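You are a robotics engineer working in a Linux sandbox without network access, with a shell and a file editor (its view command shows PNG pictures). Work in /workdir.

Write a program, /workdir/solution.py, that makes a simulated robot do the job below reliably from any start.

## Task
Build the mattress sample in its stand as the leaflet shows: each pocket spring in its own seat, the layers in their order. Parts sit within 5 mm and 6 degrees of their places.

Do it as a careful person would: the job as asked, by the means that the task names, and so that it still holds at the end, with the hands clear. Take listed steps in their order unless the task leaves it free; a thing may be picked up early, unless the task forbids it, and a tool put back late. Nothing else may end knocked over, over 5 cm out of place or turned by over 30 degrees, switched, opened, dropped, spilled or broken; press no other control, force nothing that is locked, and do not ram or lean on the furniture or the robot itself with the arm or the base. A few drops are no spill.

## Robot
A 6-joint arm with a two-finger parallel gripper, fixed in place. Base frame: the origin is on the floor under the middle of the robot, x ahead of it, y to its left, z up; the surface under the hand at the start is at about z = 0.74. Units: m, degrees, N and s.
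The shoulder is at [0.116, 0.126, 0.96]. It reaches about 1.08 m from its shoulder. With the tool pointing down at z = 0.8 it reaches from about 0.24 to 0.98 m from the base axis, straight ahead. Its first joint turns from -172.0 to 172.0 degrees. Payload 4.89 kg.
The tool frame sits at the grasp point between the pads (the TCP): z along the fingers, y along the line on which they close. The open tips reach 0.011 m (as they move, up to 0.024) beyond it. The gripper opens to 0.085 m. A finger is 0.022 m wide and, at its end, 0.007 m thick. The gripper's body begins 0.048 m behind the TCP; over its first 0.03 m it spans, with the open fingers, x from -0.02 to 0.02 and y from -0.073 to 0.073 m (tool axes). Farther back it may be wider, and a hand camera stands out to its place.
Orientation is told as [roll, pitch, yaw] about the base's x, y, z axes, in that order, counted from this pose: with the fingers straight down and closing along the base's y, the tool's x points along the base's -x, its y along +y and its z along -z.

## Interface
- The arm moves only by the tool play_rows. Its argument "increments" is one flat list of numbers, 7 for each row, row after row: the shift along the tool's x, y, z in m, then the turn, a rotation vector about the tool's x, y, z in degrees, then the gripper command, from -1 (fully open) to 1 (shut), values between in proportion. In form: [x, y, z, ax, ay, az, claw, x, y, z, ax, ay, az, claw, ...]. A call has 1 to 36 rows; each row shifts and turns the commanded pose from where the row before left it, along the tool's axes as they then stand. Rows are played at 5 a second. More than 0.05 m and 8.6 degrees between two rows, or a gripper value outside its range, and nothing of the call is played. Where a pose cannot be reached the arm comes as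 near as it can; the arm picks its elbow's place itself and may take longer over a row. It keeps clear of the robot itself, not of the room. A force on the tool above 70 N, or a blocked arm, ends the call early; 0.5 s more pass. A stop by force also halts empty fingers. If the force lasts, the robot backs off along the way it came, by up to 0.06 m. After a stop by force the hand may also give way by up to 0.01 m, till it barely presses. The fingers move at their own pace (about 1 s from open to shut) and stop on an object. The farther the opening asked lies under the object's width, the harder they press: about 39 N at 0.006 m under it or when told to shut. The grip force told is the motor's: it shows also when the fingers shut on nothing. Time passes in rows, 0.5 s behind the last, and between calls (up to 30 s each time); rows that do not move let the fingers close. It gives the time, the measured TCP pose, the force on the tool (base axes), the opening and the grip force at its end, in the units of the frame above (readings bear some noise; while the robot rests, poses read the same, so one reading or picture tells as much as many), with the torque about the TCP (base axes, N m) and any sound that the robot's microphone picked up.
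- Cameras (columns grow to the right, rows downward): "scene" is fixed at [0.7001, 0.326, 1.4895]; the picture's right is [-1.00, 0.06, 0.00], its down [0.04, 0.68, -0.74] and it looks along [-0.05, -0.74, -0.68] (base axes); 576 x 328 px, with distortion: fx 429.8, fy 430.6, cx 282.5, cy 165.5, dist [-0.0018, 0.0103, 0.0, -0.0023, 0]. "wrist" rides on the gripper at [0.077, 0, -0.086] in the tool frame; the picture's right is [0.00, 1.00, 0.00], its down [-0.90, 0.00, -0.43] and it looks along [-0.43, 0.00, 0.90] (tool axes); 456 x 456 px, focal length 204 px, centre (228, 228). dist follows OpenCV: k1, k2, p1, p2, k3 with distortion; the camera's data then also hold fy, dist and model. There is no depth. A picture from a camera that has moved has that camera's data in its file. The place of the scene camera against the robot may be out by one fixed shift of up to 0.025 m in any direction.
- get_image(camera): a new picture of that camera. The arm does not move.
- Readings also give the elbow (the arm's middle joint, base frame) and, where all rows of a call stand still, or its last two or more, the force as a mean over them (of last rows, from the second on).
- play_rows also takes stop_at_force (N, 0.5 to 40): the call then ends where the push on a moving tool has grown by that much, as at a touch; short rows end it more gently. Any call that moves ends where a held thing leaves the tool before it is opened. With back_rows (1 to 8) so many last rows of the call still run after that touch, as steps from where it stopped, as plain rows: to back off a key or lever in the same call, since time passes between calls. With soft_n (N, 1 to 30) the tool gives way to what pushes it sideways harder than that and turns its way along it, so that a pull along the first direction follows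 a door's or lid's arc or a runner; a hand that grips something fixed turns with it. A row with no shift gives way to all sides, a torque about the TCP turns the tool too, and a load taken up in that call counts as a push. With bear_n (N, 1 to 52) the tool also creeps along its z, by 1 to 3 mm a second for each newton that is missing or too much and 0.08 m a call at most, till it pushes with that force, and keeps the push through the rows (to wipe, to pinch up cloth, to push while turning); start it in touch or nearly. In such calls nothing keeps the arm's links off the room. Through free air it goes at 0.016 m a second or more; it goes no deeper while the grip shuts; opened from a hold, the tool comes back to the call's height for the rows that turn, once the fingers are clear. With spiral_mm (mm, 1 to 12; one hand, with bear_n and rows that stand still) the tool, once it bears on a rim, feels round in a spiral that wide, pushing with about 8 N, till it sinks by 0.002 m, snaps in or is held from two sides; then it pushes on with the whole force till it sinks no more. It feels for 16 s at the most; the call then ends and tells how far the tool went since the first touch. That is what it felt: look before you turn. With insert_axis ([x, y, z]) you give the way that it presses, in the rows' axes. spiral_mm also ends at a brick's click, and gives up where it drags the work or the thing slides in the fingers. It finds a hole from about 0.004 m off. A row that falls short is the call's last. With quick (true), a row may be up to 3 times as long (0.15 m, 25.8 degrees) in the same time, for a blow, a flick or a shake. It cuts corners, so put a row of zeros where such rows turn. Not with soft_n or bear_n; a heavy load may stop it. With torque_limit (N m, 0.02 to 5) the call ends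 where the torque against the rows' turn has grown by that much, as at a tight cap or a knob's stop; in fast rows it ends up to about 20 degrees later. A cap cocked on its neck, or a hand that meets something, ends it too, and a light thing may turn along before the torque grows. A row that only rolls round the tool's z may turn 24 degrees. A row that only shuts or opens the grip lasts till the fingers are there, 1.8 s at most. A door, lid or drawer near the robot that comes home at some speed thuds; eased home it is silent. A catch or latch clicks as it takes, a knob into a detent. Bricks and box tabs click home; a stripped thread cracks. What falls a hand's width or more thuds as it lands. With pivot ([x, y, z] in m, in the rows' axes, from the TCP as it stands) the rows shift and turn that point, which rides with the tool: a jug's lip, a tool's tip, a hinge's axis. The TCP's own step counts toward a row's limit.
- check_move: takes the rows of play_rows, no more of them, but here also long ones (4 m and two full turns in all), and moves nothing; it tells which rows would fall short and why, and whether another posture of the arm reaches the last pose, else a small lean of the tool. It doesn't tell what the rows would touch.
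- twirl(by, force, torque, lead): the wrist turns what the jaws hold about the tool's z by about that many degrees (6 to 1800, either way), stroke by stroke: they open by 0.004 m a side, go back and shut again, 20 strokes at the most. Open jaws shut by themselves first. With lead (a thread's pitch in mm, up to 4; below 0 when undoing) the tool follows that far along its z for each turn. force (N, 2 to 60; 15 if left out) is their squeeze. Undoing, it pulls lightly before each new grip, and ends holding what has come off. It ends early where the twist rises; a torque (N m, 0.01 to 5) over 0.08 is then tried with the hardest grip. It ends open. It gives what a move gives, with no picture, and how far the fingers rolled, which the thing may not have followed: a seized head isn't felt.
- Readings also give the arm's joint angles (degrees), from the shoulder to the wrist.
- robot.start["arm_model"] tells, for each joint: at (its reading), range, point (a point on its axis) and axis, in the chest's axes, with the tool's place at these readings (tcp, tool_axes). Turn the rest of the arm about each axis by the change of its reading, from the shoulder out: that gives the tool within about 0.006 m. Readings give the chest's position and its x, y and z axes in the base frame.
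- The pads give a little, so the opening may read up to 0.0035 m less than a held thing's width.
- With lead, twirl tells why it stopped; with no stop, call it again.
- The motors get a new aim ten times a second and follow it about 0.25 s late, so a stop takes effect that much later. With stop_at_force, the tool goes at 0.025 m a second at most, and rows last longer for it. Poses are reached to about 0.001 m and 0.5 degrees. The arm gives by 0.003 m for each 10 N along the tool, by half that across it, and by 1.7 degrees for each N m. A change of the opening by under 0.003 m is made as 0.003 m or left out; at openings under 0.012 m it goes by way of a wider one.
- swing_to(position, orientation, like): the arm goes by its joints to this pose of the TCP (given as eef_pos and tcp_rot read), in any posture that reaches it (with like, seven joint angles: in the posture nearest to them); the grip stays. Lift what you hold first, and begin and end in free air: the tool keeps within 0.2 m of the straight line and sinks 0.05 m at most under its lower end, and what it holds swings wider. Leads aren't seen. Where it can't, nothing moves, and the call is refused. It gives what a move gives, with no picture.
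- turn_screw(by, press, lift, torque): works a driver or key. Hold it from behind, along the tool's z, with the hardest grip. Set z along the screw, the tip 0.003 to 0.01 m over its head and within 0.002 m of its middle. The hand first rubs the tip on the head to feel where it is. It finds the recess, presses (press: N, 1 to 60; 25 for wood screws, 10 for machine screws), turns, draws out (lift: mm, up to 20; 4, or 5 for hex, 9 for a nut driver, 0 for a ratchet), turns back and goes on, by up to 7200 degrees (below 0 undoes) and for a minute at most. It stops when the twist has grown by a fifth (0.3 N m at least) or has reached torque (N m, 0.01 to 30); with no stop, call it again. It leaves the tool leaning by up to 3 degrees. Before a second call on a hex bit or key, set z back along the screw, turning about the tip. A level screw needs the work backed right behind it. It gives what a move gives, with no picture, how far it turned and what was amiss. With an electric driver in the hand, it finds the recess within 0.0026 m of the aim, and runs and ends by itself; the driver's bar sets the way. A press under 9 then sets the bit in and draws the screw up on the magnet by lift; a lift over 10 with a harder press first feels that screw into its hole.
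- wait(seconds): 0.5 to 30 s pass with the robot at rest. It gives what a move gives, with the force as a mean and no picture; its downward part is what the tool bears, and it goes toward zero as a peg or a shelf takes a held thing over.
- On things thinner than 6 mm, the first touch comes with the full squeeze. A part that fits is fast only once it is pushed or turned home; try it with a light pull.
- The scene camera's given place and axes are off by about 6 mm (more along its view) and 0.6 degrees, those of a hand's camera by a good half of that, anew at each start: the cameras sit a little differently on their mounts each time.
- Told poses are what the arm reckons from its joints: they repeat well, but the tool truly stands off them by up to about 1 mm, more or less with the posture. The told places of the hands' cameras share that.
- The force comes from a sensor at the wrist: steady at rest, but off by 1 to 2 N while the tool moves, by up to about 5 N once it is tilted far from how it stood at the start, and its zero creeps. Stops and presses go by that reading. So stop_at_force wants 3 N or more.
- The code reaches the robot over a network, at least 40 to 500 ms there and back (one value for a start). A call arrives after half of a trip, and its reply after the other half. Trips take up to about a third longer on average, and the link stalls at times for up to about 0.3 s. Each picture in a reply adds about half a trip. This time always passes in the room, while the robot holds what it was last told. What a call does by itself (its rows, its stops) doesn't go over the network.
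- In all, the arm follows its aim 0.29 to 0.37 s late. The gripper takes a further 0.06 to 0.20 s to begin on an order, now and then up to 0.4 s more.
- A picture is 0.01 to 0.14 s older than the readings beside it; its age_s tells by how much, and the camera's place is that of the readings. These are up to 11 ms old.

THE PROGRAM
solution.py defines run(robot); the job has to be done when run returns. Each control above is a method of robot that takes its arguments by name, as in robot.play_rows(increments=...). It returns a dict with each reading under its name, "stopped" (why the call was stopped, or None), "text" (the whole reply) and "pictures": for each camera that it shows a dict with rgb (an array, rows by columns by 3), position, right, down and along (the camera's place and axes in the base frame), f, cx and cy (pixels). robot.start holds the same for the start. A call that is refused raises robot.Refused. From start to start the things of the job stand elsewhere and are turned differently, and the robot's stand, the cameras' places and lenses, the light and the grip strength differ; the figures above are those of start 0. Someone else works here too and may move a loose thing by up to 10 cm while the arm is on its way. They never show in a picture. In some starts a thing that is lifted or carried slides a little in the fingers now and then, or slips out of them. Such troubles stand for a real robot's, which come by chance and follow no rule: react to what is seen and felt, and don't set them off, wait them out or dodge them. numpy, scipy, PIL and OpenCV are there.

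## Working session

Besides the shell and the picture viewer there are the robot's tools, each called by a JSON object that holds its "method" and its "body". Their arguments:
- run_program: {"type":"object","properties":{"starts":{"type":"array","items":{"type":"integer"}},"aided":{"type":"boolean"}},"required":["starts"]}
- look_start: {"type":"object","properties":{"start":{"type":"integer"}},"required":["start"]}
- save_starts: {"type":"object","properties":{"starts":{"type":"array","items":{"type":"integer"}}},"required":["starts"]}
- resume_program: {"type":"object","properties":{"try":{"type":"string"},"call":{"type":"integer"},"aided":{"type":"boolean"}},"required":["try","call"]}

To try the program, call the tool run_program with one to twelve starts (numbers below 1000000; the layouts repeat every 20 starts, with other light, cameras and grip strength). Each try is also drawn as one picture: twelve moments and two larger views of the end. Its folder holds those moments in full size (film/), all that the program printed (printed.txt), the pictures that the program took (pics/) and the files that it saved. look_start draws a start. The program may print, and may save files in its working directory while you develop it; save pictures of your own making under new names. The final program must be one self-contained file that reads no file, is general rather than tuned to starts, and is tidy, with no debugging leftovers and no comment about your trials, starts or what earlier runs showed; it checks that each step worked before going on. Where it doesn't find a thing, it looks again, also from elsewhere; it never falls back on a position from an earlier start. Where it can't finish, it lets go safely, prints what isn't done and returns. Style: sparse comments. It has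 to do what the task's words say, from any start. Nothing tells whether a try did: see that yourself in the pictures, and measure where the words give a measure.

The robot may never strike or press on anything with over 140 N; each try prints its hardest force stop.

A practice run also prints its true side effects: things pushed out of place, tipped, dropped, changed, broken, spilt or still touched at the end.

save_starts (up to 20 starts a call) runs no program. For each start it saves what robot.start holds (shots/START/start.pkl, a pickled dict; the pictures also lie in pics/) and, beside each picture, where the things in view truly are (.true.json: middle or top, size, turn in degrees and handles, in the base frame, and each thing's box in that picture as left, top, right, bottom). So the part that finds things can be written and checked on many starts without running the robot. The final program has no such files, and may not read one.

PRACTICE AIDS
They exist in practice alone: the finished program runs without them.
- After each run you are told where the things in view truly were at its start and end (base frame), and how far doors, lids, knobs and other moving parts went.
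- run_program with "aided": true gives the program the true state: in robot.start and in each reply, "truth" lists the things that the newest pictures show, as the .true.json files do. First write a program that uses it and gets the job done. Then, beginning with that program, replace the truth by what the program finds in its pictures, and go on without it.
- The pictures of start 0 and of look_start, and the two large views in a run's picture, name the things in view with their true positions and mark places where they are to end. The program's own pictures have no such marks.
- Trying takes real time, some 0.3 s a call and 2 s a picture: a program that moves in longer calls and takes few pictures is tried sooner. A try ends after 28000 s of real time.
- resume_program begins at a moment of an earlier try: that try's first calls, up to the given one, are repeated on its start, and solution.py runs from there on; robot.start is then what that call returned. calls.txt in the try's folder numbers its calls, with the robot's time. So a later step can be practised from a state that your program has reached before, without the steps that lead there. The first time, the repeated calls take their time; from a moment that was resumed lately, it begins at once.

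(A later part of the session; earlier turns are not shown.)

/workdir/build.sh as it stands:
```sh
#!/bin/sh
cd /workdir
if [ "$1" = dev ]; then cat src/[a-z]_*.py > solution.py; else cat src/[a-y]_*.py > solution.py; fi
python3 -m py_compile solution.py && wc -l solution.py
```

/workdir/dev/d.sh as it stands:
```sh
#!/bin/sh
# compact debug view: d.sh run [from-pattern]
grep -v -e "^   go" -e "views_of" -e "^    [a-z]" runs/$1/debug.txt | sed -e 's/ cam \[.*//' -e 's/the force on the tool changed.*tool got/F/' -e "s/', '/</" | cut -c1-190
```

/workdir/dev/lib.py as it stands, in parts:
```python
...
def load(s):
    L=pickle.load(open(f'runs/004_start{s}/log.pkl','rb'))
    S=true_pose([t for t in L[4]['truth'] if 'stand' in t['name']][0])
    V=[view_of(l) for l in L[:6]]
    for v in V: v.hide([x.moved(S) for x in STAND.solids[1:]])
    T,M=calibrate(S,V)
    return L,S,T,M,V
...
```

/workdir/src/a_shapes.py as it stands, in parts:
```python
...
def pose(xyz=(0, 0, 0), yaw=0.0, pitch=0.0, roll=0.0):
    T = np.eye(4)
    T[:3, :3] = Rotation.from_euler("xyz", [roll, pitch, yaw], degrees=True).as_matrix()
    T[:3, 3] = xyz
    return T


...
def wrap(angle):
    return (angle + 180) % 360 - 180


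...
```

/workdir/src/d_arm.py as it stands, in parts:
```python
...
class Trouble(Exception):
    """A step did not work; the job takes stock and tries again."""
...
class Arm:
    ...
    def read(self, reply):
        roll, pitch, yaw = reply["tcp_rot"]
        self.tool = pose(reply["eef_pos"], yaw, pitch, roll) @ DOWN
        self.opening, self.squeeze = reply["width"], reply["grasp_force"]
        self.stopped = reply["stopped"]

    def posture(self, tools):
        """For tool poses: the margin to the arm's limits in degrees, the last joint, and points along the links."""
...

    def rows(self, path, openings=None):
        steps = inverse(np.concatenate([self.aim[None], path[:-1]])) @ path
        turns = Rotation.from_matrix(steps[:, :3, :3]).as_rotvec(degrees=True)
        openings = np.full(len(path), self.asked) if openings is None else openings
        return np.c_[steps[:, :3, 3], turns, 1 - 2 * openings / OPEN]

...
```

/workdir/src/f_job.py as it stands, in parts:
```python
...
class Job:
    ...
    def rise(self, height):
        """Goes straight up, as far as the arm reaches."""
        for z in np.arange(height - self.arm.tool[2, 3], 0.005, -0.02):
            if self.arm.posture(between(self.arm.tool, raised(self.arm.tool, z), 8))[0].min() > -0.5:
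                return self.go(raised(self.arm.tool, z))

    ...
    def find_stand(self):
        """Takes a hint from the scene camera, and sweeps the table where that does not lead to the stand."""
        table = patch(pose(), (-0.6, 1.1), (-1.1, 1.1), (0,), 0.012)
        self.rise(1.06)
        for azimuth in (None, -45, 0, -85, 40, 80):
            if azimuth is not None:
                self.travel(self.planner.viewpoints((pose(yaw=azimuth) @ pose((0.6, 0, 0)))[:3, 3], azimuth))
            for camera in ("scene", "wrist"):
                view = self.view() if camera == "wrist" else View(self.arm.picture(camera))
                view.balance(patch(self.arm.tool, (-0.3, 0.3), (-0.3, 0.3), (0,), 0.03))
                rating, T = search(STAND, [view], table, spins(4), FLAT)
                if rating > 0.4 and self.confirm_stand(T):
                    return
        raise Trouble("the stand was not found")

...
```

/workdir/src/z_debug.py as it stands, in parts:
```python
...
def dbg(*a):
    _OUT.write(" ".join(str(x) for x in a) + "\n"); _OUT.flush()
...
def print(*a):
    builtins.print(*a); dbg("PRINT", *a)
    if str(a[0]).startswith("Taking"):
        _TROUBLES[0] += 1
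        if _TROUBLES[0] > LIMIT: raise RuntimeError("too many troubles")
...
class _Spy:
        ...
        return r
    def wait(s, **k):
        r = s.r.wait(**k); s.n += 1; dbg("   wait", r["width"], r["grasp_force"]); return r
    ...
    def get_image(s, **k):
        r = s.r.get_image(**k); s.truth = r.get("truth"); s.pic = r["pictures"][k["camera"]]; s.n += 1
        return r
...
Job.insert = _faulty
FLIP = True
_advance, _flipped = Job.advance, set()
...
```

{"method": "run_program", "body": {"starts": [22,37], "aided": true}}

```text
start 22: the program ran to its end; ended at 708 s after 343 calls; force stops 0; side effects: none; picture: runs/029_start22/film.png
truly, at the start (base frame, m): base foam middle [0.778, -0.239, 0.752], turned -49.0 degrees; pocket spring middle [0.639, -0.5, 0.79], turned 91.0 degrees; pocket spring middle [0.72, -0.459, 0.79], turned -167.0 degrees; pocket spring middle [0.57, -0.659, 0.79], turned -118.0 degrees; pocket spring middle [0.672, -0.603, 0.79], turned -73.0 degrees; felt pad middle [0.235, -0.652, 0.748], turned -59.0 degrees; latex layer middle [0.74, -0.35, 0.752], turned -41.0 degrees; quilted top middle [0.349, -0.603, 0.753], turned -47.0 degrees
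truly, at the end (base frame, m): base foam middle [0.51, -0.439, 0.774], turned -135.0 degrees; pocket spring middle [0.568, -0.382, 0.83], turned 90.0 degrees; pocket spring middle [0.53, -0.419, 0.83], turned -168.0 degrees; pocket spring middle [0.492, -0.458, 0.83], turned -119.0 degrees; felt pad middle [0.51, -0.438, 0.888], turned 45.0 degrees; latex layer middle [0.51, -0.438, 0.908], turned -135.0 degrees; quilted top middle [0.509, -0.438, 0.933], turned 45.0 degrees; sample stand middle [0.509, -0.438, 0.831], turned -135.0 degrees; leaflet middle [0.829, -0.66, 0.873], turned -133.0 degrees
Taking stock again: the base foam is not where it was seen.
The sample is built.

start 37: the program ran to its end; ended at 859 s after 387 calls; force stops 0; side effects: none; picture: runs/029_start37/film.png
truly, at the start (base frame, m): base foam middle [0.63, 0.409, 0.752], turned 157.0 degrees; pocket spring middle [0.693, -0.03, 0.79], turned -109.0 degrees; pocket spring middle [0.753, 0.129, 0.79], turned 66.0 degrees; pocket spring middle [0.739, -0.111, 0.79], turned -168.0 degrees; pocket spring middle [0.803, 0.013, 0.79], turned 150.0 degrees; felt pad middle [0.593, -0.358, 0.748], turned 27.0 degrees; latex layer middle [0.64, 0.217, 0.752], turned 0.0 degrees; quilted top middle [0.613, -0.225, 0.753], turned -2.0 degrees; sample stand middle [0.57, 0.0, 0.831], turned -90.0 degrees
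truly, at the end (base frame, m): base foam middle [0.57, 0.001, 0.774], turned 90.0 degrees; pocket spring middle [0.57, 0.084, 0.83], turned -108.0 degrees; pocket spring middle [0.57, 0.028, 0.83], turned 75.0 degrees; pocket spring middle [0.569, -0.025, 0.83], turned -167.0 degrees; pocket spring middle [0.569, -0.08, 0.83], turned 135.0 degrees; felt pad middle [0.571, 0.0, 0.888], turned 90.0 degrees; latex layer middle [0.571, 0.0, 0.908], turned -90.0 degrees; quilted top middle [0.571, 0.0, 0.933], turned 90.0 degrees; sample stand middle [0.57, 0.0, 0.831], turned -90.0 degrees
Taking stock again: the base foam slipped out of the fingers.
Taking stock again: the quilted top is not where it was seen.
The sample is built.
```

{"method": "save_starts", "body": {"starts": [22,34,36,37,124,125,126,127,128,129,130,131,132,133,134,135,136,137,138,139]}}

```text
shots/22: start.pkl, pics/000_scene.true.json, pics/000_wrist.true.json
shots/34: start.pkl, pics/000_scene.true.json, pics/000_wrist.true.json
shots/36: start.pkl, pics/000_scene.true.json, pics/000_wrist.true.json
shots/37: start.pkl, pics/000_scene.true.json, pics/000_wrist.true.json
shots/124: start.pkl, pics/000_scene.true.json, pics/000_wrist.true.json
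shots/125: start.pkl, pics/000_scene.true.json, pics/000_wrist.true.json
shots/126: start.pkl, pics/000_scene.true.json, pics/000_wrist.true.json
shots/127: start.pkl, pics/000_scene.true.json, pics/000_wrist.true.json
shots/128: start.pkl, pics/000_scene.true.json, pics/000_wrist.true.json
shots/129: start.pkl, pics/000_scene.true.json, pics/000_wrist.true.json
shots/130: start.pkl, pics/000_scene.true.json, pics/000_wrist.true.json
shots/131: start.pkl, pics/000_scene.true.json, pics/000_wrist.true.json
shots/132: start.pkl, pics/000_scene.true.json, pics/000_wrist.true.json
shots/133: start.pkl, pics/000_scene.true.json, pics/000_wrist.true.json
shots/134: start.pkl, pics/000_scene.true.json, pics/000_wrist.true.json
shots/135: start.pkl, pics/000_scene.true.json, pics/000_wrist.true.json
shots/136: start.pkl, pics/000_scene.true.json, pics/000_wrist.true.json
shots/137: start.pkl, pics/000_scene.true.json, pics/000_wrist.true.json
shots/138: start.pkl, pics/000_scene.true.json, pics/000_wrist.true.json
shots/139: start.pkl, pics/000_scene.true.json, pics/000_wrist.true.json
```

{"method": "save_starts", "body": {"starts": [140,141,142,143,144,145,146,147,148,149,150,151,152,153,154,155,156,157,158,159]}}

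```text
shots/140: start.pkl, pics/000_scene.true.json, pics/000_wrist.true.json
shots/141: start.pkl, pics/000_scene.true.json, pics/000_wrist.true.json
shots/142: start.pkl, pics/000_scene.true.json, pics/000_wrist.true.json
shots/143: start.pkl, pics/000_scene.true.json, pics/000_wrist.true.json
shots/144: start.pkl, pics/000_scene.true.json, pics/000_wrist.true.json
shots/145: start.pkl, pics/000_scene.true.json, pics/000_wrist.true.json
shots/146: start.pkl, pics/000_scene.true.json, pics/000_wrist.true.json
shots/147: start.pkl, pics/000_scene.true.json, pics/000_wrist.true.json
shots/148: start.pkl, pics/000_scene.true.json, pics/000_wrist.true.json
shots/149: start.pkl, pics/000_scene.true.json, pics/000_wrist.true.json
shots/150: start.pkl, pics/000_scene.true.json, pics/000_wrist.true.json
shots/151: start.pkl, pics/000_scene.true.json, pics/000_wrist.true.json
shots/152: start.pkl, pics/000_scene.true.json, pics/000_wrist.true.json
shots/153: start.pkl, pics/000_scene.true.json, pics/000_wrist.true.json
shots/154: start.pkl, pics/000_scene.true.json, pics/000_wrist.true.json
shots/155: start.pkl, pics/000_scene.true.json, pics/000_wrist.true.json
shots/156: start.pkl, pics/000_scene.true.json, pics/000_wrist.true.json
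shots/157: start.pkl, pics/000_scene.true.json, pics/000_wrist.true.json
shots/158: start.pkl, pics/000_scene.true.json, pics/000_wrist.true.json
shots/159: start.pkl, pics/000_scene.true.json, pics/000_wrist.true.json
```

{"method": "save_starts", "body": {"starts": [160,161,162,163,164,165,166,167,168,169,170,171,172,173,174,175,176,177,178,179]}}

```text
shots/160: start.pkl, pics/000_scene.true.json, pics/000_wrist.true.json
shots/161: start.pkl, pics/000_scene.true.json, pics/000_wrist.true.json
shots/162: start.pkl, pics/000_scene.true.json, pics/000_wrist.true.json
shots/163: start.pkl, pics/000_scene.true.json, pics/000_wrist.true.json
shots/164: start.pkl, pics/000_scene.true.json, pics/000_wrist.true.json
shots/165: start.pkl, pics/000_scene.true.json, pics/000_wrist.true.json
shots/166: start.pkl, pics/000_scene.true.json, pics/000_wrist.true.json
shots/167: start.pkl, pics/000_scene.true.json, pics/000_wrist.true.json
shots/168: start.pkl, pics/000_scene.true.json, pics/000_wrist.true.json
shots/169: start.pkl, pics/000_scene.true.json, pics/000_wrist.true.json
shots/170: start.pkl, pics/000_scene.true.json, pics/000_wrist.true.json
shots/171: start.pkl, pics/000_scene.true.json, pics/000_wrist.true.json
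shots/172: start.pkl, pics/000_scene.true.json, pics/000_wrist.true.json
shots/173: start.pkl, pics/000_scene.true.json, pics/000_wrist.true.json
shots/174: start.pkl, pics/000_scene.true.json, pics/000_wrist.true.json
shots/175: start.pkl, pics/000_scene.true.json, pics/000_wrist.true.json
shots/176: start.pkl, pics/000_scene.true.json, pics/000_wrist.true.json
shots/177: start.pkl, pics/000_scene.true.json, pics/000_wrist.true.json
shots/178: start.pkl, pics/000_scene.true.json, pics/000_wrist.true.json
shots/179: start.pkl, pics/000_scene.true.json, pics/000_wrist.true.json
```

{"method": "save_starts", "body": {"starts": [180,181,182,183,184,185,186,187,188,189,190,191,192,193,194,195,196,197,198,199]}}

```text
shots/180: start.pkl, pics/000_scene.true.json, pics/000_wrist.true.json
shots/181: start.pkl, pics/000_scene.true.json, pics/000_wrist.true.json
shots/182: start.pkl, pics/000_scene.true.json, pics/000_wrist.true.json
shots/183: start.pkl, pics/000_scene.true.json, pics/000_wrist.true.json
shots/184: start.pkl, pics/000_scene.true.json, pics/000_wrist.true.json
shots/185: start.pkl, pics/000_scene.true.json, pics/000_wrist.true.json
shots/186: start.pkl, pics/000_scene.true.json, pics/000_wrist.true.json
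shots/187: start.pkl, pics/000_scene.true.json, pics/000_wrist.true.json
shots/188: start.pkl, pics/000_scene.true.json, pics/000_wrist.true.json
shots/189: start.pkl, pics/000_scene.true.json, pics/000_wrist.true.json
shots/190: start.pkl, pics/000_scene.true.json, pics/000_wrist.true.json
shots/191: start.pkl, pics/000_scene.true.json, pics/000_wrist.true.json
shots/192: start.pkl, pics/000_scene.true.json, pics/000_wrist.true.json
shots/193: start.pkl, pics/000_scene.true.json, pics/000_wrist.true.json
shots/194: start.pkl, pics/000_scene.true.json, pics/000_wrist.true.json
shots/195: start.pkl, pics/000_scene.true.json, pics/000_wrist.true.json
shots/196: start.pkl, pics/000_scene.true.json, pics/000_wrist.true.json
shots/197: start.pkl, pics/000_scene.true.json, pics/000_wrist.true.json
shots/198: start.pkl, pics/000_scene.true.json, pics/000_wrist.true.json
shots/199: start.pkl, pics/000_scene.true.json, pics/000_wrist.true.json
```

```bash
cd /workdir && python3 -m dev.t_cams
```

```text
120
level median 173.8 low [(1, 99.7), (140, 117.0), (144, 122.0), (18, 122.3)] high [(132, 213.7), (37, 219.7), (12, 221.0), (161, 225.7)]
warm median 0.6 low [(119, -12.5), (138, -10.9), (185, -10.8), (105, -10.4)] high [(16, 27.8), (193, 30.6), (139, 31.3), (188, 37.0)]
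green median 1.3 low [(199, -2.5), (125, -1.9), (198, -1.3), (180, -1.3)] high [(139, 7.8), (140, 8.1), (169, 8.6), (128, 9.3)]
noise median 1.4 low [(5, 0.8), (36, 0.8), (2, 0.8), (144, 0.9)] high [(109, 2.3), (6, 2.3), (182, 2.5), (119, 2.5)]
sharp median 2.1 low [(22, 1.7), (5, 1.7), (8, 1.7), (11, 1.7)] high [(1, 2.5), (157, 2.5), (131, 2.5), (14, 2.6)]
burnt median 0.0 low [(0, 0.0), (1, 0.0), (2, 0.0), (3, 0.0)] high [(114, 4.0), (194, 4.8), (12, 4.9), (34, 7.7)]
black median 37.0 low [(135, 17.0), (140, 19.0), (111, 19.0), (133, 19.0)] high [(195, 66.0), (194, 96.0), (14, 97.0), (34, 120.0)]
[[ 22.   159.    11.93  -0.77   1.58   1.67   0.    32.  ]
 [ 34.   206.    -7.3    0.79   1.23   1.81   7.74 120.  ]
 [ 36.   188.     8.56   1.68   0.84   2.15   0.    25.  ]
 [ 37.   219.67   3.67   2.28   0.96   1.89   0.75  39.  ]]
```

```bash
cd /workdir && sed -i 's/^FLIP = True/FLIP = False/' src/z_debug.py && ./build.sh dev; for r in 029_start22 029_start37; do dev/d.sh $r | grep -B3 -A3 -E "PRINT Tak.*seen" | grep -E "False|find|pic|fingers" | cut -c1-150; done; python3 -m dev.score '029*'
```

```text
1690 solution.py
 pic 6 call 23 t 55.9 ['look<hover'] z 0.839 w 0.0723 f 0.0
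   track base foam False [-331.0, 48.8, 12.3] yaw -93.7 tilt 179.9 0.48 err [0.2, 1.0, -0.5] tilt 0
   find base foam 5 [-331.0, 48.6, 12.4] yaw -93.7 tilt 0.1 0.83 err [-0.0, 0.7, -0.3] tilt 0
 pic 71 call 287 t 631.2 ['look<hover'] z 0.837 w 0.0724 f 0.1
   find quilted top 5 [198.9, 148.9, 12.5] yaw 179.9 tilt 2.7 0.85 err [-0.9, -1.6, -0.3] tilt 0
029_start22 1.4 2.1 1.9 2.3 2.1 1.0 1.0 0.0 stand moved 0.0
029_start37 1.0 3.0 1.0 2.2 1.4 1.0 1.0 1.0 stand moved 0.0
```

{"method": "run_program", "body": {"starts": [161,132,194,114,140,144,119,182,138,188], "aided": true}}

```text
start 161: the program ran to its end; ended at 401 s after 195 calls; force stops 0; side effects: none; picture: runs/034_start161/film.png
truly, at the start (base frame, m): base foam middle [0.551, 0.531, 0.752], turned 46.0 degrees; pocket spring middle [0.71, 0.224, 0.79], turned 116.0 degrees; pocket spring middle [0.797, 0.24, 0.79], turned 85.0 degrees; pocket spring middle [0.762, 0.13, 0.79], turned 92.0 degrees; pocket spring middle [0.705, 0.051, 0.79], turned 176.0 degrees; felt pad middle [0.659, -0.246, 0.748], turned -134.0 degrees; latex layer middle [0.583, 0.372, 0.752], turned 0.0 degrees; quilted top middle [0.61, -0.066, 0.753], turned 5.0 degrees; sample stand middle [0.57, 0.15, 0.831], turned -90.0 degrees
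truly, at the end (base frame, m): base foam middle [0.57, 0.149, 0.774], turned 90.0 degrees; pocket spring middle [0.569, 0.23, 0.83], turned 131.0 degrees; pocket spring middle [0.57, 0.123, 0.83], turned 85.0 degrees; pocket spring middle [0.569, 0.177, 0.83], turned 92.0 degrees; pocket spring middle [0.57, 0.067, 0.83], turned 176.0 degrees; felt pad middle [0.57, 0.149, 0.888], turned -90.0 degrees; latex layer middle [0.57, 0.15, 0.908], turned -90.0 degrees; quilted top middle [0.57, 0.15, 0.933], turned 90.0 degrees; sample stand middle [0.57, 0.15, 0.831], turned -90.0 degrees; leaflet middle [0.955, 0.113, 0.873], turned -95.0 degrees
The sample is built.

start 132: the program ran to its end; ended at 432 s after 195 calls; force stops 0; side effects: none; picture: runs/034_start132/film.png
truly, at the start (base frame, m): base foam middle [0.857, -0.225, 0.752], turned 178.0 degrees; pocket spring middle [0.561, -0.634, 0.79], turned -168.0 degrees; pocket spring middle [0.629, -0.46, 0.79], turned -146.0 degrees; pocket spring middle [0.493, -0.704, 0.79], turned -32.0 degrees; pocket spring middle [0.54, -0.5, 0.79], turned 169.0 degrees; felt pad middle [0.317, -0.724, 0.748], turned -27.0 degrees; latex layer middle [0.72, -0.345, 0.752], turned -48.0 degrees; quilted top middle [0.337, -0.578, 0.753], turned 137.0 degrees; sample stand middle [0.474, -0.403, 0.831], turned -135.0 degrees
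truly, at the end (base frame, m): base foam middle [0.474, -0.404, 0.774], turned -135.0 degrees; pocket spring middle [0.417, -0.462, 0.83], turned 178.0 degrees; pocket spring middle [0.494, -0.385, 0.83], turned -147.0 degrees; pocket spring middle [0.455, -0.423, 0.83], turned -32.0 degrees; pocket spring middle [0.532, -0.346, 0.83], turned -176.0 degrees; felt pad middle [0.473, -0.404, 0.888], turned 45.0 degrees; latex layer middle [0.474, -0.404, 0.908], turned -135.0 degrees; quilted top middle [0.474, -0.403, 0.933], turned -135.0 degrees; sample stand middle [0.474, -0.403, 0.831], turned -135.0 degrees
The sample is built.

start 194: the program ran to its end; ended at 442 s after 232 calls; force stops 0; side effects: none; picture: runs/034_start194/film.png
truly, at the start (base frame, m): base foam middle [0.439, -0.615, 0.752], turned -82.0 degrees; pocket spring middle [0.2, -0.712, 0.79], turned 165.0 degrees; pocket spring middle [0.099, -0.764, 0.79], turned 162.0 degrees; pocket spring middle [0.215, -0.796, 0.79], turned 16.0 degrees; pocket spring middle [0.013, -0.732, 0.79], turned 107.0 degrees; felt pad middle [-0.318, -0.692, 0.748], turned -175.0 degrees; latex layer middle [0.31, -0.631, 0.752], turned -91.0 degrees; quilted top middle [-0.118, -0.542, 0.753], turned -87.0 degrees; leaflet middle [0.069, -0.957, 0.873], turned 177.0 degrees; sample stand middle [0.1, -0.57, 0.831], turned 180.0 degrees
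truly, at the end (base frame, m): base foam middle [0.099, -0.571, 0.774], turned 180.0 degrees; pocket spring middle [0.181, -0.572, 0.83], turned -165.0 degrees; pocket spring middle [0.126, -0.571, 0.83], turned 163.0 degrees; pocket spring middle [0.072, -0.571, 0.83], turned 1.0 degrees; pocket spring middle [0.018, -0.571, 0.83], turned 106.0 degrees; felt pad middle [0.099, -0.57, 0.888], turned 0.0 degrees; latex layer middle [0.1, -0.571, 0.908], turned 180.0 degrees; quilted top middle [0.1, -0.57, 0.933], turned 180.0 degrees; sample stand middle [0.1, -0.57, 0.831], turned 180.0 degrees
The sample is built.

start 114: the program ran to its end; ended at 298 s after 3433 calls; force stops 0; side effects: none; picture: runs/034_start114/film.png
truly, at the start (base frame, m): base foam middle [0.439, -0.615, 0.752], turned -82.0 degrees; pocket spring middle [0.2, -0.712, 0.79], turned 165.0 degrees; pocket spring middle [0.099, -0.764, 0.79], turned 162.0 degrees; pocket spring middle [0.215, -0.796, 0.79], turned 16.0 degrees; pocket spring middle [0.013, -0.732, 0.79], turned 107.0 degrees; felt pad middle [-0.318, -0.692, 0.748], turned -175.0 degrees; latex layer middle [0.31, -0.631, 0.752], turned -91.0 degrees; quilted top middle [-0.118, -0.542, 0.753], turned -87.0 degrees
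truly, at the end (base frame, m): base foam middle [0.439, -0.615, 0.752], turned -82.0 degrees; pocket spring middle [0.2, -0.712, 0.79], turned 165.0 degrees; pocket spring middle [0.099, -0.764, 0.79], turned 162.0 degrees; pocket spring middle [0.215, -0.796, 0.79], turned 16.0 degrees; pocket spring middle [0.013, -0.732, 0.79], turned 107.0 degrees; felt pad middle [-0.318, -0.692, 0.748], turned -175.0 degrees; latex layer middle [0.31, -0.631, 0.752], turned -91.0 degrees; quilted top middle [-0.118, -0.542, 0.753], turned -87.0 degrees
Taking stock again: the stand was not found.
Taking stock again: the stand was not found.
Taking stock again: the stand was not found.
Taking stock again: the stand was not found.
Taking stock again: the stand was not found.
Taking stock again: the stand was not found.
Taking stock again: the stand was not found.
Taking stock again: the stand was not found.
Not in place: base foam, white spring, blue spring, blue spring, white spring, felt pad, latex layer, quilted top.

start 140: the program ran to its end; ended at 480 s after 218 calls; force stops 0; side effects: none; picture: runs/034_start140/film.png
truly, at the start (base frame, m): base foam middle [0.899, -0.203, 0.752], turned 139.0 degrees; pocket spring middle [0.695, -0.525, 0.79], turned -47.0 degrees; pocket spring middle [0.739, -0.42, 0.79], turned 4.0 degrees; pocket spring middle [0.66, -0.606, 0.79], turned 107.0 degrees; pocket spring middle [0.57, -0.556, 0.79], turned 158.0 degrees; felt pad middle [0.306, -0.693, 0.748], turned 74.0 degrees; latex layer middle [0.786, -0.238, 0.752], turned -42.0 degrees; quilted top middle [0.432, -0.573, 0.753], turned -44.0 degrees
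truly, at the end (base frame, m): base foam middle [0.58, -0.368, 0.774], turned 45.0 degrees; pocket spring middle [0.638, -0.309, 0.83], turned -46.0 degrees; pocket spring middle [0.6, -0.348, 0.83], turned 1.0 degrees; pocket spring middle [0.561, -0.387, 0.83], turned 107.0 degrees; pocket spring middle [0.523, -0.425, 0.83], turned 174.0 degrees; felt pad middle [0.58, -0.368, 0.888], turned 45.0 degrees; latex layer middle [0.581, -0.368, 0.908], turned -135.0 degrees; quilted top middle [0.58, -0.367, 0.933], turned 45.0 degrees; sample stand middle [0.58, -0.367, 0.831], turned -135.0 degrees; leaflet middle [0.834, -0.644, 0.873], turned -134.0 degrees
Taking stock again: the quilted top is not where it was seen.
The sample is built.

start 144: the program ran to its end; ended at 442 s after 215 calls; force stops 0; side effects: none; picture: runs/034_start144/film.png
truly, at the start (base frame, m): base foam middle [0.627, 0.483, 0.752], turned -151.0 degrees; pocket spring middle [0.715, 0.126, 0.79], turned -9.0 degrees; pocket spring middle [0.731, 0.219, 0.79], turned 7.0 degrees; pocket spring middle [0.772, 0.019, 0.79], turned -81.0 degrees; pocket spring middle [0.69, 0.043, 0.79], turned -35.0 degrees; felt pad middle [0.672, -0.23, 0.748], turned 163.0 degrees; latex layer middle [0.621, 0.31, 0.752], turned 0.0 degrees; quilted top middle [0.663, -0.104, 0.753], turned -1.0 degrees
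truly, at the end (base frame, m): base foam middle [0.571, 0.099, 0.774], turned 90.0 degrees; pocket spring middle [0.57, 0.181, 0.83], turned 6.0 degrees; pocket spring middle [0.569, 0.126, 0.83], turned -38.0 degrees; pocket spring middle [0.57, 0.072, 0.83], turned -111.0 degrees; pocket spring middle [0.57, 0.018, 0.83], turned -45.0 degrees; felt pad middle [0.569, 0.101, 0.888], turned -90.0 degrees; latex layer middle [0.569, 0.1, 0.908], turned -90.0 degrees; quilted top middle [0.57, 0.1, 0.933], turned 90.0 degrees; sample stand middle [0.57, 0.1, 0.831], turned -90.0 degrees
Taking stock again: the blue spring is not where it was seen.
The sample is built.

start 119: the program ran to its end; ended at 364 s after 192 calls; force stops 0; side effects: none; picture: runs/034_start119/film.png
truly, at the start (base frame, m): base foam middle [0.818, -0.233, 0.752], turned -52.0 degrees; pocket spring middle [0.571, -0.564, 0.79], turned -38.0 degrees; pocket spring middle [0.713, -0.502, 0.79], turned 33.0 degrees; pocket spring middle [0.691, -0.585, 0.79], turned -132.0 degrees; pocket spring middle [0.623, -0.633, 0.79], turned 166.0 degrees; felt pad middle [0.344, -0.728, 0.748], turned -52.0 degrees; latex layer middle [0.701, -0.304, 0.752], turned -55.0 degrees; quilted top middle [0.373, -0.61, 0.753], turned -39.0 degrees; sample stand middle [0.509, -0.438, 0.831], turned -135.0 degrees
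truly, at the end (base frame, m): base foam middle [0.509, -0.438, 0.774], turned -135.0 degrees; pocket spring middle [0.529, -0.42, 0.83], turned 34.0 degrees; pocket spring middle [0.49, -0.457, 0.83], turned -131.0 degrees; pocket spring middle [0.452, -0.495, 0.83], turned 151.0 degrees; felt pad middle [0.509, -0.44, 0.888], turned 45.0 degrees; latex layer middle [0.509, -0.439, 0.908], turned -135.0 degrees; quilted top middle [0.509, -0.439, 0.933], turned 45.0 degrees; sample stand middle [0.509, -0.438, 0.831], turned -135.0 degrees; leaflet middle [0.718, -0.771, 0.873], turned -137.0 degrees
The sample is built.

start 182: the program ran to its end; ended at 570 s after 285 calls; force stops 0; side effects: none; picture: runs/034_start182/film.png
truly, at the start (base frame, m): base foam middle [0.778, -0.239, 0.752], turned -49.0 degrees; pocket spring middle [0.639, -0.5, 0.79], turned 91.0 degrees; pocket spring middle [0.72, -0.459, 0.79], turned -167.0 degrees; pocket spring middle [0.57, -0.659, 0.79], turned -118.0 degrees; pocket spring middle [0.672, -0.603, 0.79], turned -73.0 degrees; felt pad middle [0.235, -0.652, 0.748], turned -59.0 degrees; latex layer middle [0.74, -0.35, 0.752], turned -41.0 degrees; quilted top middle [0.349, -0.603, 0.753], turned -47.0 degrees; sample stand middle [0.509, -0.438, 0.831], turned -135.0 degrees
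truly, at the end (base frame, m): base foam middle [0.509, -0.439, 0.774], turned -135.0 degrees; pocket spring middle [0.567, -0.382, 0.83], turned 90.0 degrees; pocket spring middle [0.529, -0.421, 0.83], turned -168.0 degrees; pocket spring middle [0.489, -0.458, 0.83], turned -100.0 degrees; pocket spring middle [0.451, -0.497, 0.83], turned -80.0 degrees; felt pad middle [0.51, -0.438, 0.888], turned 45.0 degrees; latex layer middle [0.508, -0.438, 0.908], turned -135.0 degrees; quilted top middle [0.509, -0.438, 0.933], turned 45.0 degrees; sample stand middle [0.509, -0.438, 0.831], turned -135.0 degrees
Taking stock again: the blue spring is not in the fingers as it was taken.
Putting it down as it is: the blue spring is not in the fingers as it was taken.
Taking stock again: the white spring slipped out of the fingers.
Taking stock again: the quilted top slipped out of the fingers.
The sample is built.

start 138: the program ran to its end; ended at 367 s after 194 calls; force stops 0; side effects: none; picture: runs/034_start138/film.png
truly, at the start (base frame, m): base foam middle [0.765, -0.2, 0.752], turned 133.0 degrees; pocket spring middle [0.616, -0.426, 0.79], turned -44.0 degrees; pocket spring middle [0.721, -0.44, 0.79], turned 59.0 degrees; pocket spring middle [0.514, -0.526, 0.79], turned -49.0 degrees; pocket spring middle [0.566, -0.594, 0.79], turned 84.0 degrees; felt pad middle [0.495, -0.669, 0.748], turned 134.0 degrees; latex layer middle [0.715, -0.271, 0.752], turned -43.0 degrees; quilted top middle [0.251, -0.641, 0.753], turned -35.0 degrees; sample stand middle [0.509, -0.367, 0.831], turned -135.0 degrees
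truly, at the end (base frame, m): base foam middle [0.51, -0.369, 0.774], turned 45.0 degrees; pocket spring middle [0.568, -0.312, 0.83], turned -29.0 degrees; pocket spring middle [0.491, -0.387, 0.83], turned 59.0 degrees; pocket spring middle [0.529, -0.35, 0.83], turned -79.0 degrees; pocket spring middle [0.452, -0.426, 0.83], turned 84.0 degrees; felt pad middle [0.51, -0.367, 0.888], turned -135.0 degrees; latex layer middle [0.51, -0.368, 0.908], turned -135.0 degrees; quilted top middle [0.509, -0.368, 0.933], turned 45.0 degrees; sample stand middle [0.509, -0.367, 0.831], turned -135.0 degrees
The sample is built.

start 188: the program ran to its end; ended at 374 s after 196 calls; force stops 0; side effects: none; picture: runs/034_start188/film.png
truly, at the start (base frame, m): base foam middle [0.865, -0.18, 0.752], turned 9.0 degrees; pocket spring middle [0.556, -0.558, 0.79], turned -46.0 degrees; pocket spring middle [0.715, -0.407, 0.79], turned 77.0 degrees; pocket spring middle [0.771, -0.473, 0.79], turned -27.0 degrees; pocket spring middle [0.667, -0.494, 0.79], turned 114.0 degrees; felt pad middle [0.238, -0.638, 0.748], turned 2.0 degrees; latex layer middle [0.755, -0.322, 0.752], turned -47.0 degrees; quilted top middle [0.423, -0.581, 0.753], turned -51.0 degrees
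truly, at the end (base frame, m): base foam middle [0.545, -0.404, 0.774], turned 45.0 degrees; pocket spring middle [0.487, -0.461, 0.83], turned -46.0 degrees; pocket spring middle [0.564, -0.385, 0.83], turned 76.0 degrees; pocket spring middle [0.526, -0.422, 0.83], turned -28.0 degrees; pocket spring middle [0.603, -0.347, 0.83], turned 129.0 degrees; felt pad middle [0.545, -0.403, 0.888], turned 45.0 degrees; latex layer middle [0.545, -0.403, 0.908], turned -135.0 degrees; quilted top middle [0.545, -0.403, 0.933], turned 45.0 degrees; sample stand middle [0.544, -0.403, 0.831], turned -135.0 degrees
The sample is built.
```

```bash
cd /workdir && python3 -m dev.score '034*'; cut -c1-220 runs/034_start114/debug.txt | head -8; grep -c check runs/034_start114/debug.txt; grep -v check runs/034_start114/debug.txt | head -20 | cut -c1-150; python3 - <<'E'
import pickle
for s in (114,34,194,14):
    st=pickle.load(open(f'shots/{s}/start.pkl','rb'));print(s,st['eef_pos'],st['tcp_rot'],st['joint angles'],st['chest position'],st['elbow'])
E
```

```text
034_start119 0.0 0.4 1.4 0.1 0.4 2.0 1.0 1.0 stand moved 0.0
034_start132 1.0 0.8 1.4 0.9 1.7 1.4 1.0 0.0 stand moved 0.0
034_start138 2.2 2.9 2.3 1.4 1.7 1.0 1.4 1.0 stand moved 0.0
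034_start140 1.0 1.0 0.9 0.9 0.8 1.0 1.4 0.0 stand moved 0.0
034_start144 1.4 0.0 1.4 1.0 1.0 1.4 1.0 0.0 stand moved 0.0
034_start161 1.0 1.4 1.0 0.0 2.0 1.0 0.0 0.0 stand moved 0.0
034_start182 1.0 1.5 2.3 1.3 1.9 1.0 1.0 0.0 stand moved 0.0
034_start188 1.4 2.1 1.4 1.1 0.8 1.0 1.0 1.0 stand moved 0.0
034_start194 1.4 2.0 1.4 1.4 1.4 1.0 1.0 0.0 stand moved 0.0
   check would fall short: row 5, 6, 7, 8, 9, 10, 11, 12, 13, 14, 15, 16, 17, 18, 19, 20, 21, 23 (row 5: the arm would meet the robot's body; short by 0.023 m 
   check would fall short: row 2, 3, 4, 5, 6, 7, 8, 9, 10, 15, 16, 17, 18, 19, 20, 21, 22, 23, 25 (row 2: the arm would meet the robot's body; short by 0.022 m
   check would fall short: row 2, 3, 4, 5, 6, 7, 8, 9, 10, 11, 12, 13, 14, 15, 16, 17, 18, 19, 20, 21, 22, 23, 24, 25, 26, 27, 28, 29, 30 (row 2: the arm would
   check would fall short: row 3, 4, 5, 6, 7, 8, 9, 10, 11, 12, 13, 14, 15, 16, 17, 18, 19, 20, 21, 22, 23, 24, 25, 26, 27, 28, 29, 30 (row 3: the arm would me
   check would fall short: row 2, 3, 4, 5, 6, 7, 8, 9, 10, 11, 12, 13, 14, 15, 18, 19, 20, 21, 22, 23, 24, 25, 29 (row 2: the arm would meet the robot's body; 
   check would fall short: row 2, 3, 4, 5, 6, 7, 8, 9, 10, 11, 12, 13, 14, 15, 16, 17, 18, 19, 20, 21, 22, 23, 24, 25, 26, 27, 28, 29, 30 (row 2: the arm would
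   check would fall short: row 5, 6, 7, 8, 9, 10, 11, 12, 13, 14, 15, 16, 17, 18, 19, 20, 21, 22, 24 (row 5: the arm would meet the robot's body; short by 0.02
   check would fall short: row 2, 3, 4, 5, 6, 7, 8, 9, 10, 15, 16, 17, 18, 19, 20, 21, 22, 23, 25 (row 2: the arm would meet the robot's body; short by 0.022 m
3288
 pic 0 call 50 t 0 ['confirm_stand', 'find_stand'] z 1.104 w 0.0851 f 0.1 cam [0.4, -0.3, -0.3]
 pic 1 call 51 t 0 ['find_stand', 'survey'] z 1.104 w 0.0851 f 0.1 cam [0.4, -0.4, -0.2]
 pic 2 call 131 t 0 ['confirm_stand', 'find_stand'] z 1.104 w 0.0851 f 0.1 cam [0.4, -0.3, -0.3]
 pic 3 call 132 t 0 ['find_stand', 'survey'] z 1.104 w 0.0851 f 0.1 cam [0.4, -0.3, -0.3]
 pic 4 call 212 t 0 ['confirm_stand', 'find_stand'] z 1.104 w 0.0851 f 0.1 cam [0.4, -0.4, -0.2]
 pic 5 call 213 t 0 ['find_stand', 'survey'] z 1.104 w 0.0851 f 0.1 cam [0.4, -0.3, -0.3]
 pic 6 call 311 t 0 ['confirm_stand', 'find_stand'] z 1.104 w 0.0851 f 0.1 cam [0.4, -0.4, -0.2]
 pic 7 call 312 t 0 ['find_stand', 'survey'] z 1.104 w 0.0851 f 0.1 cam [0.4, -0.3, -0.3]
 pic 8 call 377 t 0 ['confirm_stand', 'find_stand'] z 1.104 w 0.0851 f 0.1 cam [0.4, -0.3, -0.3]
 pic 9 call 378 t 0 ['find_stand', 'survey'] z 1.104 w 0.0851 f 0.1 cam [0.4, -0.4, -0.2]
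 pic 10 call 428 t 0 ['confirm_stand', 'find_stand'] z 1.104 w 0.0851 f 0.1 cam [0.4, -0.4, -0.2]
 pic 11 call 429 t 0 ['find_stand', 'survey'] z 1.104 w 0.0851 f 0.1 cam [0.4, -0.3, -0.3]
PRINT Taking stock again: the stand was not found.
 pic 12 call 480 t 37.1 ['confirm_stand', 'find_stand'] z 1.104 w 0.0724 f 0.1 cam [0.4, -0.4, -0.4]
 pic 13 call 481 t 37.1 ['find_stand', 'survey'] z 1.104 w 0.0724 f 0.1 cam [0.4, -0.4, -0.4]
 pic 14 call 561 t 37.1 ['confirm_stand', 'find_stand'] z 1.104 w 0.0724 f 0.1 cam [0.4, -0.4, -0.4]
 pic 15 call 562 t 37.1 ['find_stand', 'survey'] z 1.104 w 0.0724 f 0.1 cam [0.4, -0.5, -0.3]
 pic 16 call 642 t 37.1 ['confirm_stand', 'find_stand'] z 1.104 w 0.0724 f 0.1 cam [0.4, -0.4, -0.4]
 pic 17 call 643 t 37.1 ['find_stand', 'survey'] z 1.104 w 0.0724 f 0.1 cam [0.4, -0.4, -0.4]
 pic 18 call 741 t 37.1 ['confirm_stand', 'find_stand'] z 1.104 w 0.0724 f 0.1 cam [0.4, -0.5, -0.3]
114 [-0.1859, -0.3402, 1.104] [0.4, -0.1, 0.2] [72.8, -89.9, 0.0, 79.0, -10.5, 89.9, 72.6] [-0.0002, 0.0001, 0.96] [-0.0719, -0.4039, 0.961]
34 [-0.1646, -0.7586, 0.9744] [-0.1, 0.0, 0.0] [-116.2, 43.2, 0.0, 54.6, 97.9, 90.0, -116.2] [0.0002, -0.0002, 0.9602] [-0.062, -0.2639, 1.2701]
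194 [-0.1203, -0.7665, 0.9995] [0.0, 0.0, 0.0] [-113.0, 42.1, 0.0, 52.8, 94.9, 90.0, -113.0] [0.0001, 0.0001, 0.9599] [-0.0451, -0.265, 1.2751]
14 [-0.0588, -0.5811, 1.104] [0.0, 0.0, 0.0] [-114.6, 11.8, 0.0, 82.6, 94.4, 90.0, -114.6] [0.0001, 0.0001, 0.9601] [0.0302, -0.082, 1.376]
```

View /workdir/shots/114/pics/000_scene.png

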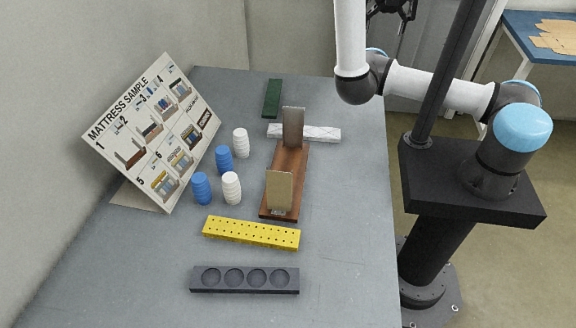

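```bash
cd /workdir && cat > dev/t_starts.py <<'E'
from dev.lib import *
class Rb:
    def __init__(s,st): s.start=st
R=[]
for d in sorted(glob.glob('shots/*'),key=lambda d:int(d[6:])):
    st=pickle.load(open(d+'/start.pkl','rb'));A=Arm(Rb(st));m,roll,links=A.posture(A.tool[None]);j=st['joint angles']
    R.append([int(d[6:]),*st['eef_pos'],*st['tcp_rot'],*j,m[0],roll[0]])
    if j[1]<-20 or m[0]<3 or j[5]<60 or j[3]<20 or abs(wrap(roll[0]-j[6]))>3 and abs(wrap(roll[0]+j[6]))>3: print(d,st['eef_pos'],j,m.round(1),roll.round())
R=np.array(R);print(np.percentile(R,[0,5,50,95,100],axis=0)[:,1:])
st=pickle.load(open('shots/114/start.pkl','rb'));print(st['arm_model'])
E
python3 -m dev.t_starts
```

```text
shots/9 [0.071, -0.4629, 1.038] [-105.5, -4.7, 0.0, 110.0, 105.3, 90.0, -105.3] [1.5] [-105.]
shots/14 [-0.0588, -0.5811, 1.104] [-114.6, 11.8, 0.0, 82.6, 94.4, 90.0, -114.6] [-7.6] [-115.]
shots/34 [-0.1646, -0.7586, 0.9744] [-116.2, 43.2, 0.0, 54.6, 97.9, 90.0, -116.2] [1.9] [-116.]
shots/114 [-0.1859, -0.3402, 1.104] [72.8, -89.9, 0.0, 79.0, -10.5, 89.9, 72.6] [-37.3] [-144.]
shots/125 [0.041, -0.4869, 1.0242] [-108.2, -0.7, 0.0, 108.3, 107.7, 89.9, -108.2] [-1.2] [-108.]
shots/135 [-0.1946, -0.7511, 1.0414] [-118.4, 43.0, 0.0, 45.2, 88.2, 90.0, -118.4] [-0.4] [-118.]
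shots/175 [-0.223, -0.743, 1.1043] [-120.5, 45.2, 0.0, 32.1, 77.2, 90.1, -120.6] [-0.4] [-121.]
shots/185 [-0.1582, -0.7595, 1.027] [-115.8, 42.4, 0.0, 48.3, 90.7, 90.0, -115.8] [1.6] [-116.]
[[  -0.22   -0.77    0.97   -0.1    -0.1    -0.2  -120.5   -89.9     0.     32.1   -10.5    89.8  -120.6   -37.28 -144.48]
 [  -0.06   -0.57    1.     -0.1    -0.1    -0.1  -108.44  -13.82    0.     81.94   94.9    89.9  -108.44    1.6  -113.12]
 [   0.41   -0.2     1.04    0.      0.      0.    -41.75   -0.6     0.    104.9   103.7    90.    -41.8    33.33  -42.37]
 [   0.59    0.37    1.1     0.1     0.1     0.1    35.63   16.12    0.    119.25  110.91   90.1    35.63   54.89   35.06]
 [   0.64    0.59    1.1     0.4     0.1     0.2    72.8    45.2     0.    121.9   112.2    90.1    72.6    63.07   60.31]]
{'at': [72.79, -89.93, 0.0, 78.99, -10.53, 89.94, 72.59], 'range': [[-170.0, 170.0], [-95.0, 112.0], [0.0, 0.0], [2.0, 164.0], [-66.0, 273.0], [-170.0, 170.0], [-175.0, 175.0]], 'point': [[0.06, 0.0, 0.0], [-0.0718, 0.0408, 0.0], [-0.0718, 0.0408, 0.0], [-0.0724, -0.4039, 0.0005], [-0.0944, -0.475, 0.3854], [-0.2157, -0.4374, 0.3854], [-0.186, -0.3411, 0.2861]], 'axis': [[0.0, 0.0, 1.0], [-0.9552, 0.2958, 0.0], [0.0, 0.0, 0.0], [-0.9552, 0.2958, 0.0], [0.9552, -0.2958, 0.0], [-0.2958, -0.9552, -0.0071], [0.0011, 0.0072, -1.0]], 'slides': [False, False, False, False, False, False, False], 'tcp': [-0.1859, -0.3401, 0.1441], 'tool_axes': [[-1.0, -0.0036, -0.0011], [-0.0036, 1.0, 0.0071], [0.0011, 0.0072, -1.0]]}
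```

```bash
cd /workdir && cp solution.py /tmp/keep.py && cat > solution.py <<'E'
import numpy as np
def run(robot):
    for az in (-70,-45,-20,0,20,45,70):
        for r,z in ((0.5,1.1),(0.5,1.25)):
            a=np.radians(az);j1=az-np.degrees(np.arcsin(.134/r))
            try:
                out=robot.swing_to(position=[.06+r*np.cos(a),r*np.sin(a),z],orientation=[0,0,float(j1)],like=[float(j1),0,0,90,90,90,0])
                print(az,z,'ok',out['joint angles'],out['time'],out['text'][:300]);robot.get_image(camera='scene');return
            except robot.Refused as e: print(az,z,str(e)[:110])
E
```

```text
(no output)
```

{"method": "run_program", "body": {"starts": [114], "aided": true}}

```text
start 114: the program ran to its end; ended at 5 s after 10 calls; force stops 0; side effects: none; picture: runs/035_start114/film.png
truly, at the start (base frame, m): base foam middle [0.439, -0.615, 0.752], turned -82.0 degrees; pocket spring middle [0.2, -0.712, 0.79], turned 165.0 degrees; pocket spring middle [0.099, -0.764, 0.79], turned 162.0 degrees; pocket spring middle [0.215, -0.796, 0.79], turned 16.0 degrees; pocket spring middle [0.013, -0.732, 0.79], turned 107.0 degrees; felt pad middle [-0.318, -0.692, 0.748], turned -175.0 degrees; latex layer middle [0.31, -0.631, 0.752], turned -91.0 degrees; quilted top middle [-0.118, -0.542, 0.753], turned -87.0 degrees
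truly, at the end (base frame, m): base foam middle [0.439, -0.615, 0.752], turned -82.0 degrees; pocket spring middle [0.2, -0.712, 0.79], turned 165.0 degrees; pocket spring middle [0.099, -0.764, 0.79], turned 162.0 degrees; pocket spring middle [0.215, -0.796, 0.79], turned 16.0 degrees; pocket spring middle [0.013, -0.732, 0.79], turned 107.0 degrees; felt pad middle [-0.318, -0.692, 0.748], turned -175.0 degrees; latex layer middle [0.31, -0.631, 0.752], turned -91.0 degrees; quilted top middle [-0.118, -0.542, 0.753], turned -87.0 degrees
-70 1.1 it found no way there; nothing moved
-70 1.25 it found no way there; nothing moved
-45 1.1 it found no way there; nothing moved
-45 1.25 it found no way there; nothing moved
-20 1.1 it found no way there; nothing moved
-20 1.25 it found no way there; nothing moved
0 1.1 it found no way there; nothing moved
0 1.25 it found no way there; nothing moved
20 1.1 ok [4.4, -1.0, 0.0, 97.3, 96.1, 89.9, -0.1] 4.6 time: 4.6
eef_pos: [0.53, 0.1709, 1.1]
tcp_rot: [0.1, 0.1, 4.4]
ft_force: [-0.1, 0.1, -0.4]
ft_torque: [-0.02, -0.01, 0.0]
width: 0.0851
grasp_force: 0.1
joint angles: [4.4, -1.0, 0.0, 97.3, 96.1, 89.9, -0.1]
elbow: [0.052, 0.006, 1.385]
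chest position: [-0.0002, 0.0001, 0.96]
chest axes: [[1.0, 0.0
```

```bash
cd /workdir && cat > dev/e1.py <<'E'
from dev.ed import *
sub(D,'''        self.stopped = reply["stopped"]
''','''        self.stopped, self.joints = reply["stopped"], reply["joint angles"]
''')
sub(D,'''    def rows(self, path''','''    def unfold(self):
        """Swings the arm, where it stands with its shoulder or wrist flipped, into the posture that paths are planned for."""
        x, y = (self.tool[:3, 3] - self.base)[:2]
        azimuth = np.degrees(np.arctan2(y, x))
        if abs(wrap(self.joints[0] - azimuth)) < 90 and self.joints[5] > 0:
            return
        for turn, height in product(sorted(range(-80, 81, 20), key=lambda a: abs(a - azimuth)), (1.12, 1.25)):
            spot = (pose((*self.base[:2], height), turn) @ pose((0.48, self.SIDE, 0)))[:3, 3]
            try:
                self.read(self.robot.swing_to(position=spot.tolist(), orientation=[0, 0, turn], like=[turn, 0, 0, 90, 90, 90, 0]))
            except self.robot.Refused:
                continue
            self.aim = self.tool
            return
        raise Trouble("the arm has no way out of its posture")

    def rows(self, path''')
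sub(F,'''        self.rise(1.06)
        for azimuth''','''        self.arm.unfold()
        self.rise(1.06)
        for azimuth''')
sub(Z,"    def wait(s,","    def swing_to(s, **k): s.n += 1; r = s.r.swing_to(**k); dbg('SWING', r['joint angles']); return r\n    def wait(s,")
E
python3 -m dev.e1; ./build.sh dev; for r in 034_start140 034_start144 034_start182; do dev/d.sh $r | grep -B4 -A3 -E "PRINT (Tak.*(seen|taken)|Put)" | grep -E "False|find|pic|fingers|PRINT|held" | cut -c1-150; done; grep -c MOVE runs/034*/debug.txt
```

```text
1708 solution.py
 pic 35 call 134 t 286.7 ['look<hover'] z 0.839 w 0.0725 f 0.0
   track quilted top False [247.5, 40.1, 14.5] yaw -88.5 tilt 0.0 0.13 err [-2.4, -0.2, -0.0] tilt 0
PRINT Taking stock again: the quilted top is not where it was seen.
   find quilted top 5 [250.3, 40.7, 11.5] yaw -88.6 tilt 0.5 0.94 err [0.4, 0.0, -3.1] tilt 0
 pic 18 call 67 t 143.6 ['look<hover'] z 0.895 w 0.0728 f 0.0
   track blue spring False [-118.4, 160.3, 49.4] yaw 168.3 tilt 0.0 0.09 err [-0.4, 62.8, 0.0] tilt 0
PRINT Taking stock again: the blue spring is not where it was seen.
   find blue spring 5 [-116.9, 96.9, 49.7] yaw -23.0 tilt 0.0 0.94 err [1.0, -1.0, 0.2] tilt 0
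 pic 24 call 92 t 189.1 ['pick<transfer'] z 0.820 w 0.0728 f 0.0
   fingers 0.89
 pic 25 call 97 t 197.2 ['look<insert'] z 0.983 w 0.0476 f 27.8
   fingers 0.40
PRINT Taking stock again: the blue spring is not in the fingers as it was taken.
 pic 26 call 101 t 202.7 ['set_aside<back_off'] z 0.860 w 0.0476 f 27.4
   fingers 0.34
PRINT Putting it down as it is: the blue spring is not in the fingers as it was taken.
runs/034_start114/debug.txt:0
runs/034_start119/debug.txt:8
runs/034_start132/debug.txt:8
runs/034_start138/debug.txt:8
runs/034_start140/debug.txt:9
runs/034_start144/debug.txt:9
runs/034_start161/debug.txt:8
runs/034_start182/debug.txt:11
runs/034_start188/debug.txt:8
runs/034_start194/debug.txt:9
```

{"method": "save_starts", "body": {"starts": [205,209,214,215,225,229,234,235,245,249,254,255,265,269,274,275,285,289,294,295]}}

```text
shots/205: start.pkl, pics/000_scene.true.json, pics/000_wrist.true.json
shots/209: start.pkl, pics/000_scene.true.json, pics/000_wrist.true.json
shots/214: start.pkl, pics/000_scene.true.json, pics/000_wrist.true.json
shots/215: start.pkl, pics/000_scene.true.json, pics/000_wrist.true.json
shots/225: start.pkl, pics/000_scene.true.json, pics/000_wrist.true.json
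shots/229: start.pkl, pics/000_scene.true.json, pics/000_wrist.true.json
shots/234: start.pkl, pics/000_scene.true.json, pics/000_wrist.true.json
shots/235: start.pkl, pics/000_scene.true.json, pics/000_wrist.true.json
shots/245: start.pkl, pics/000_scene.true.json, pics/000_wrist.true.json
shots/249: start.pkl, pics/000_scene.true.json, pics/000_wrist.true.json
shots/254: start.pkl, pics/000_scene.true.json, pics/000_wrist.true.json
shots/255: start.pkl, pics/000_scene.true.json, pics/000_wrist.true.json
shots/265: start.pkl, pics/000_scene.true.json, pics/000_wrist.true.json
shots/269: start.pkl, pics/000_scene.true.json, pics/000_wrist.true.json
shots/274: start.pkl, pics/000_scene.true.json, pics/000_wrist.true.json
shots/275: start.pkl, pics/000_scene.true.json, pics/000_wrist.true.json
shots/285: start.pkl, pics/000_scene.true.json, pics/000_wrist.true.json
shots/289: start.pkl, pics/000_scene.true.json, pics/000_wrist.true.json
shots/294: start.pkl, pics/000_scene.true.json, pics/000_wrist.true.json
shots/295: start.pkl, pics/000_scene.true.json, pics/000_wrist.true.json
```

{"method": "save_starts", "body": {"starts": [305,309,314,315,325,329,334,335,345,349,354,355,365,369,374,375,385,389,394,395]}}

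```text
shots/305: start.pkl, pics/000_scene.true.json, pics/000_wrist.true.json
shots/309: start.pkl, pics/000_scene.true.json, pics/000_wrist.true.json
shots/314: start.pkl, pics/000_scene.true.json, pics/000_wrist.true.json
shots/315: start.pkl, pics/000_scene.true.json, pics/000_wrist.true.json
shots/325: start.pkl, pics/000_scene.true.json, pics/000_wrist.true.json
shots/329: start.pkl, pics/000_scene.true.json, pics/000_wrist.true.json
shots/334: start.pkl, pics/000_scene.true.json, pics/000_wrist.true.json
shots/335: start.pkl, pics/000_scene.true.json, pics/000_wrist.true.json
shots/345: start.pkl, pics/000_scene.true.json, pics/000_wrist.true.json
shots/349: start.pkl, pics/000_scene.true.json, pics/000_wrist.true.json
shots/354: start.pkl, pics/000_scene.true.json, pics/000_wrist.true.json
shots/355: start.pkl, pics/000_scene.true.json, pics/000_wrist.true.json
shots/365: start.pkl, pics/000_scene.true.json, pics/000_wrist.true.json
shots/369: start.pkl, pics/000_scene.true.json, pics/000_wrist.true.json
shots/374: start.pkl, pics/000_scene.true.json, pics/000_wrist.true.json
shots/375: start.pkl, pics/000_scene.true.json, pics/000_wrist.true.json
shots/385: start.pkl, pics/000_scene.true.json, pics/000_wrist.true.json
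shots/389: start.pkl, pics/000_scene.true.json, pics/000_wrist.true.json
shots/394: start.pkl, pics/000_scene.true.json, pics/000_wrist.true.json
shots/395: start.pkl, pics/000_scene.true.json, pics/000_wrist.true.json
```

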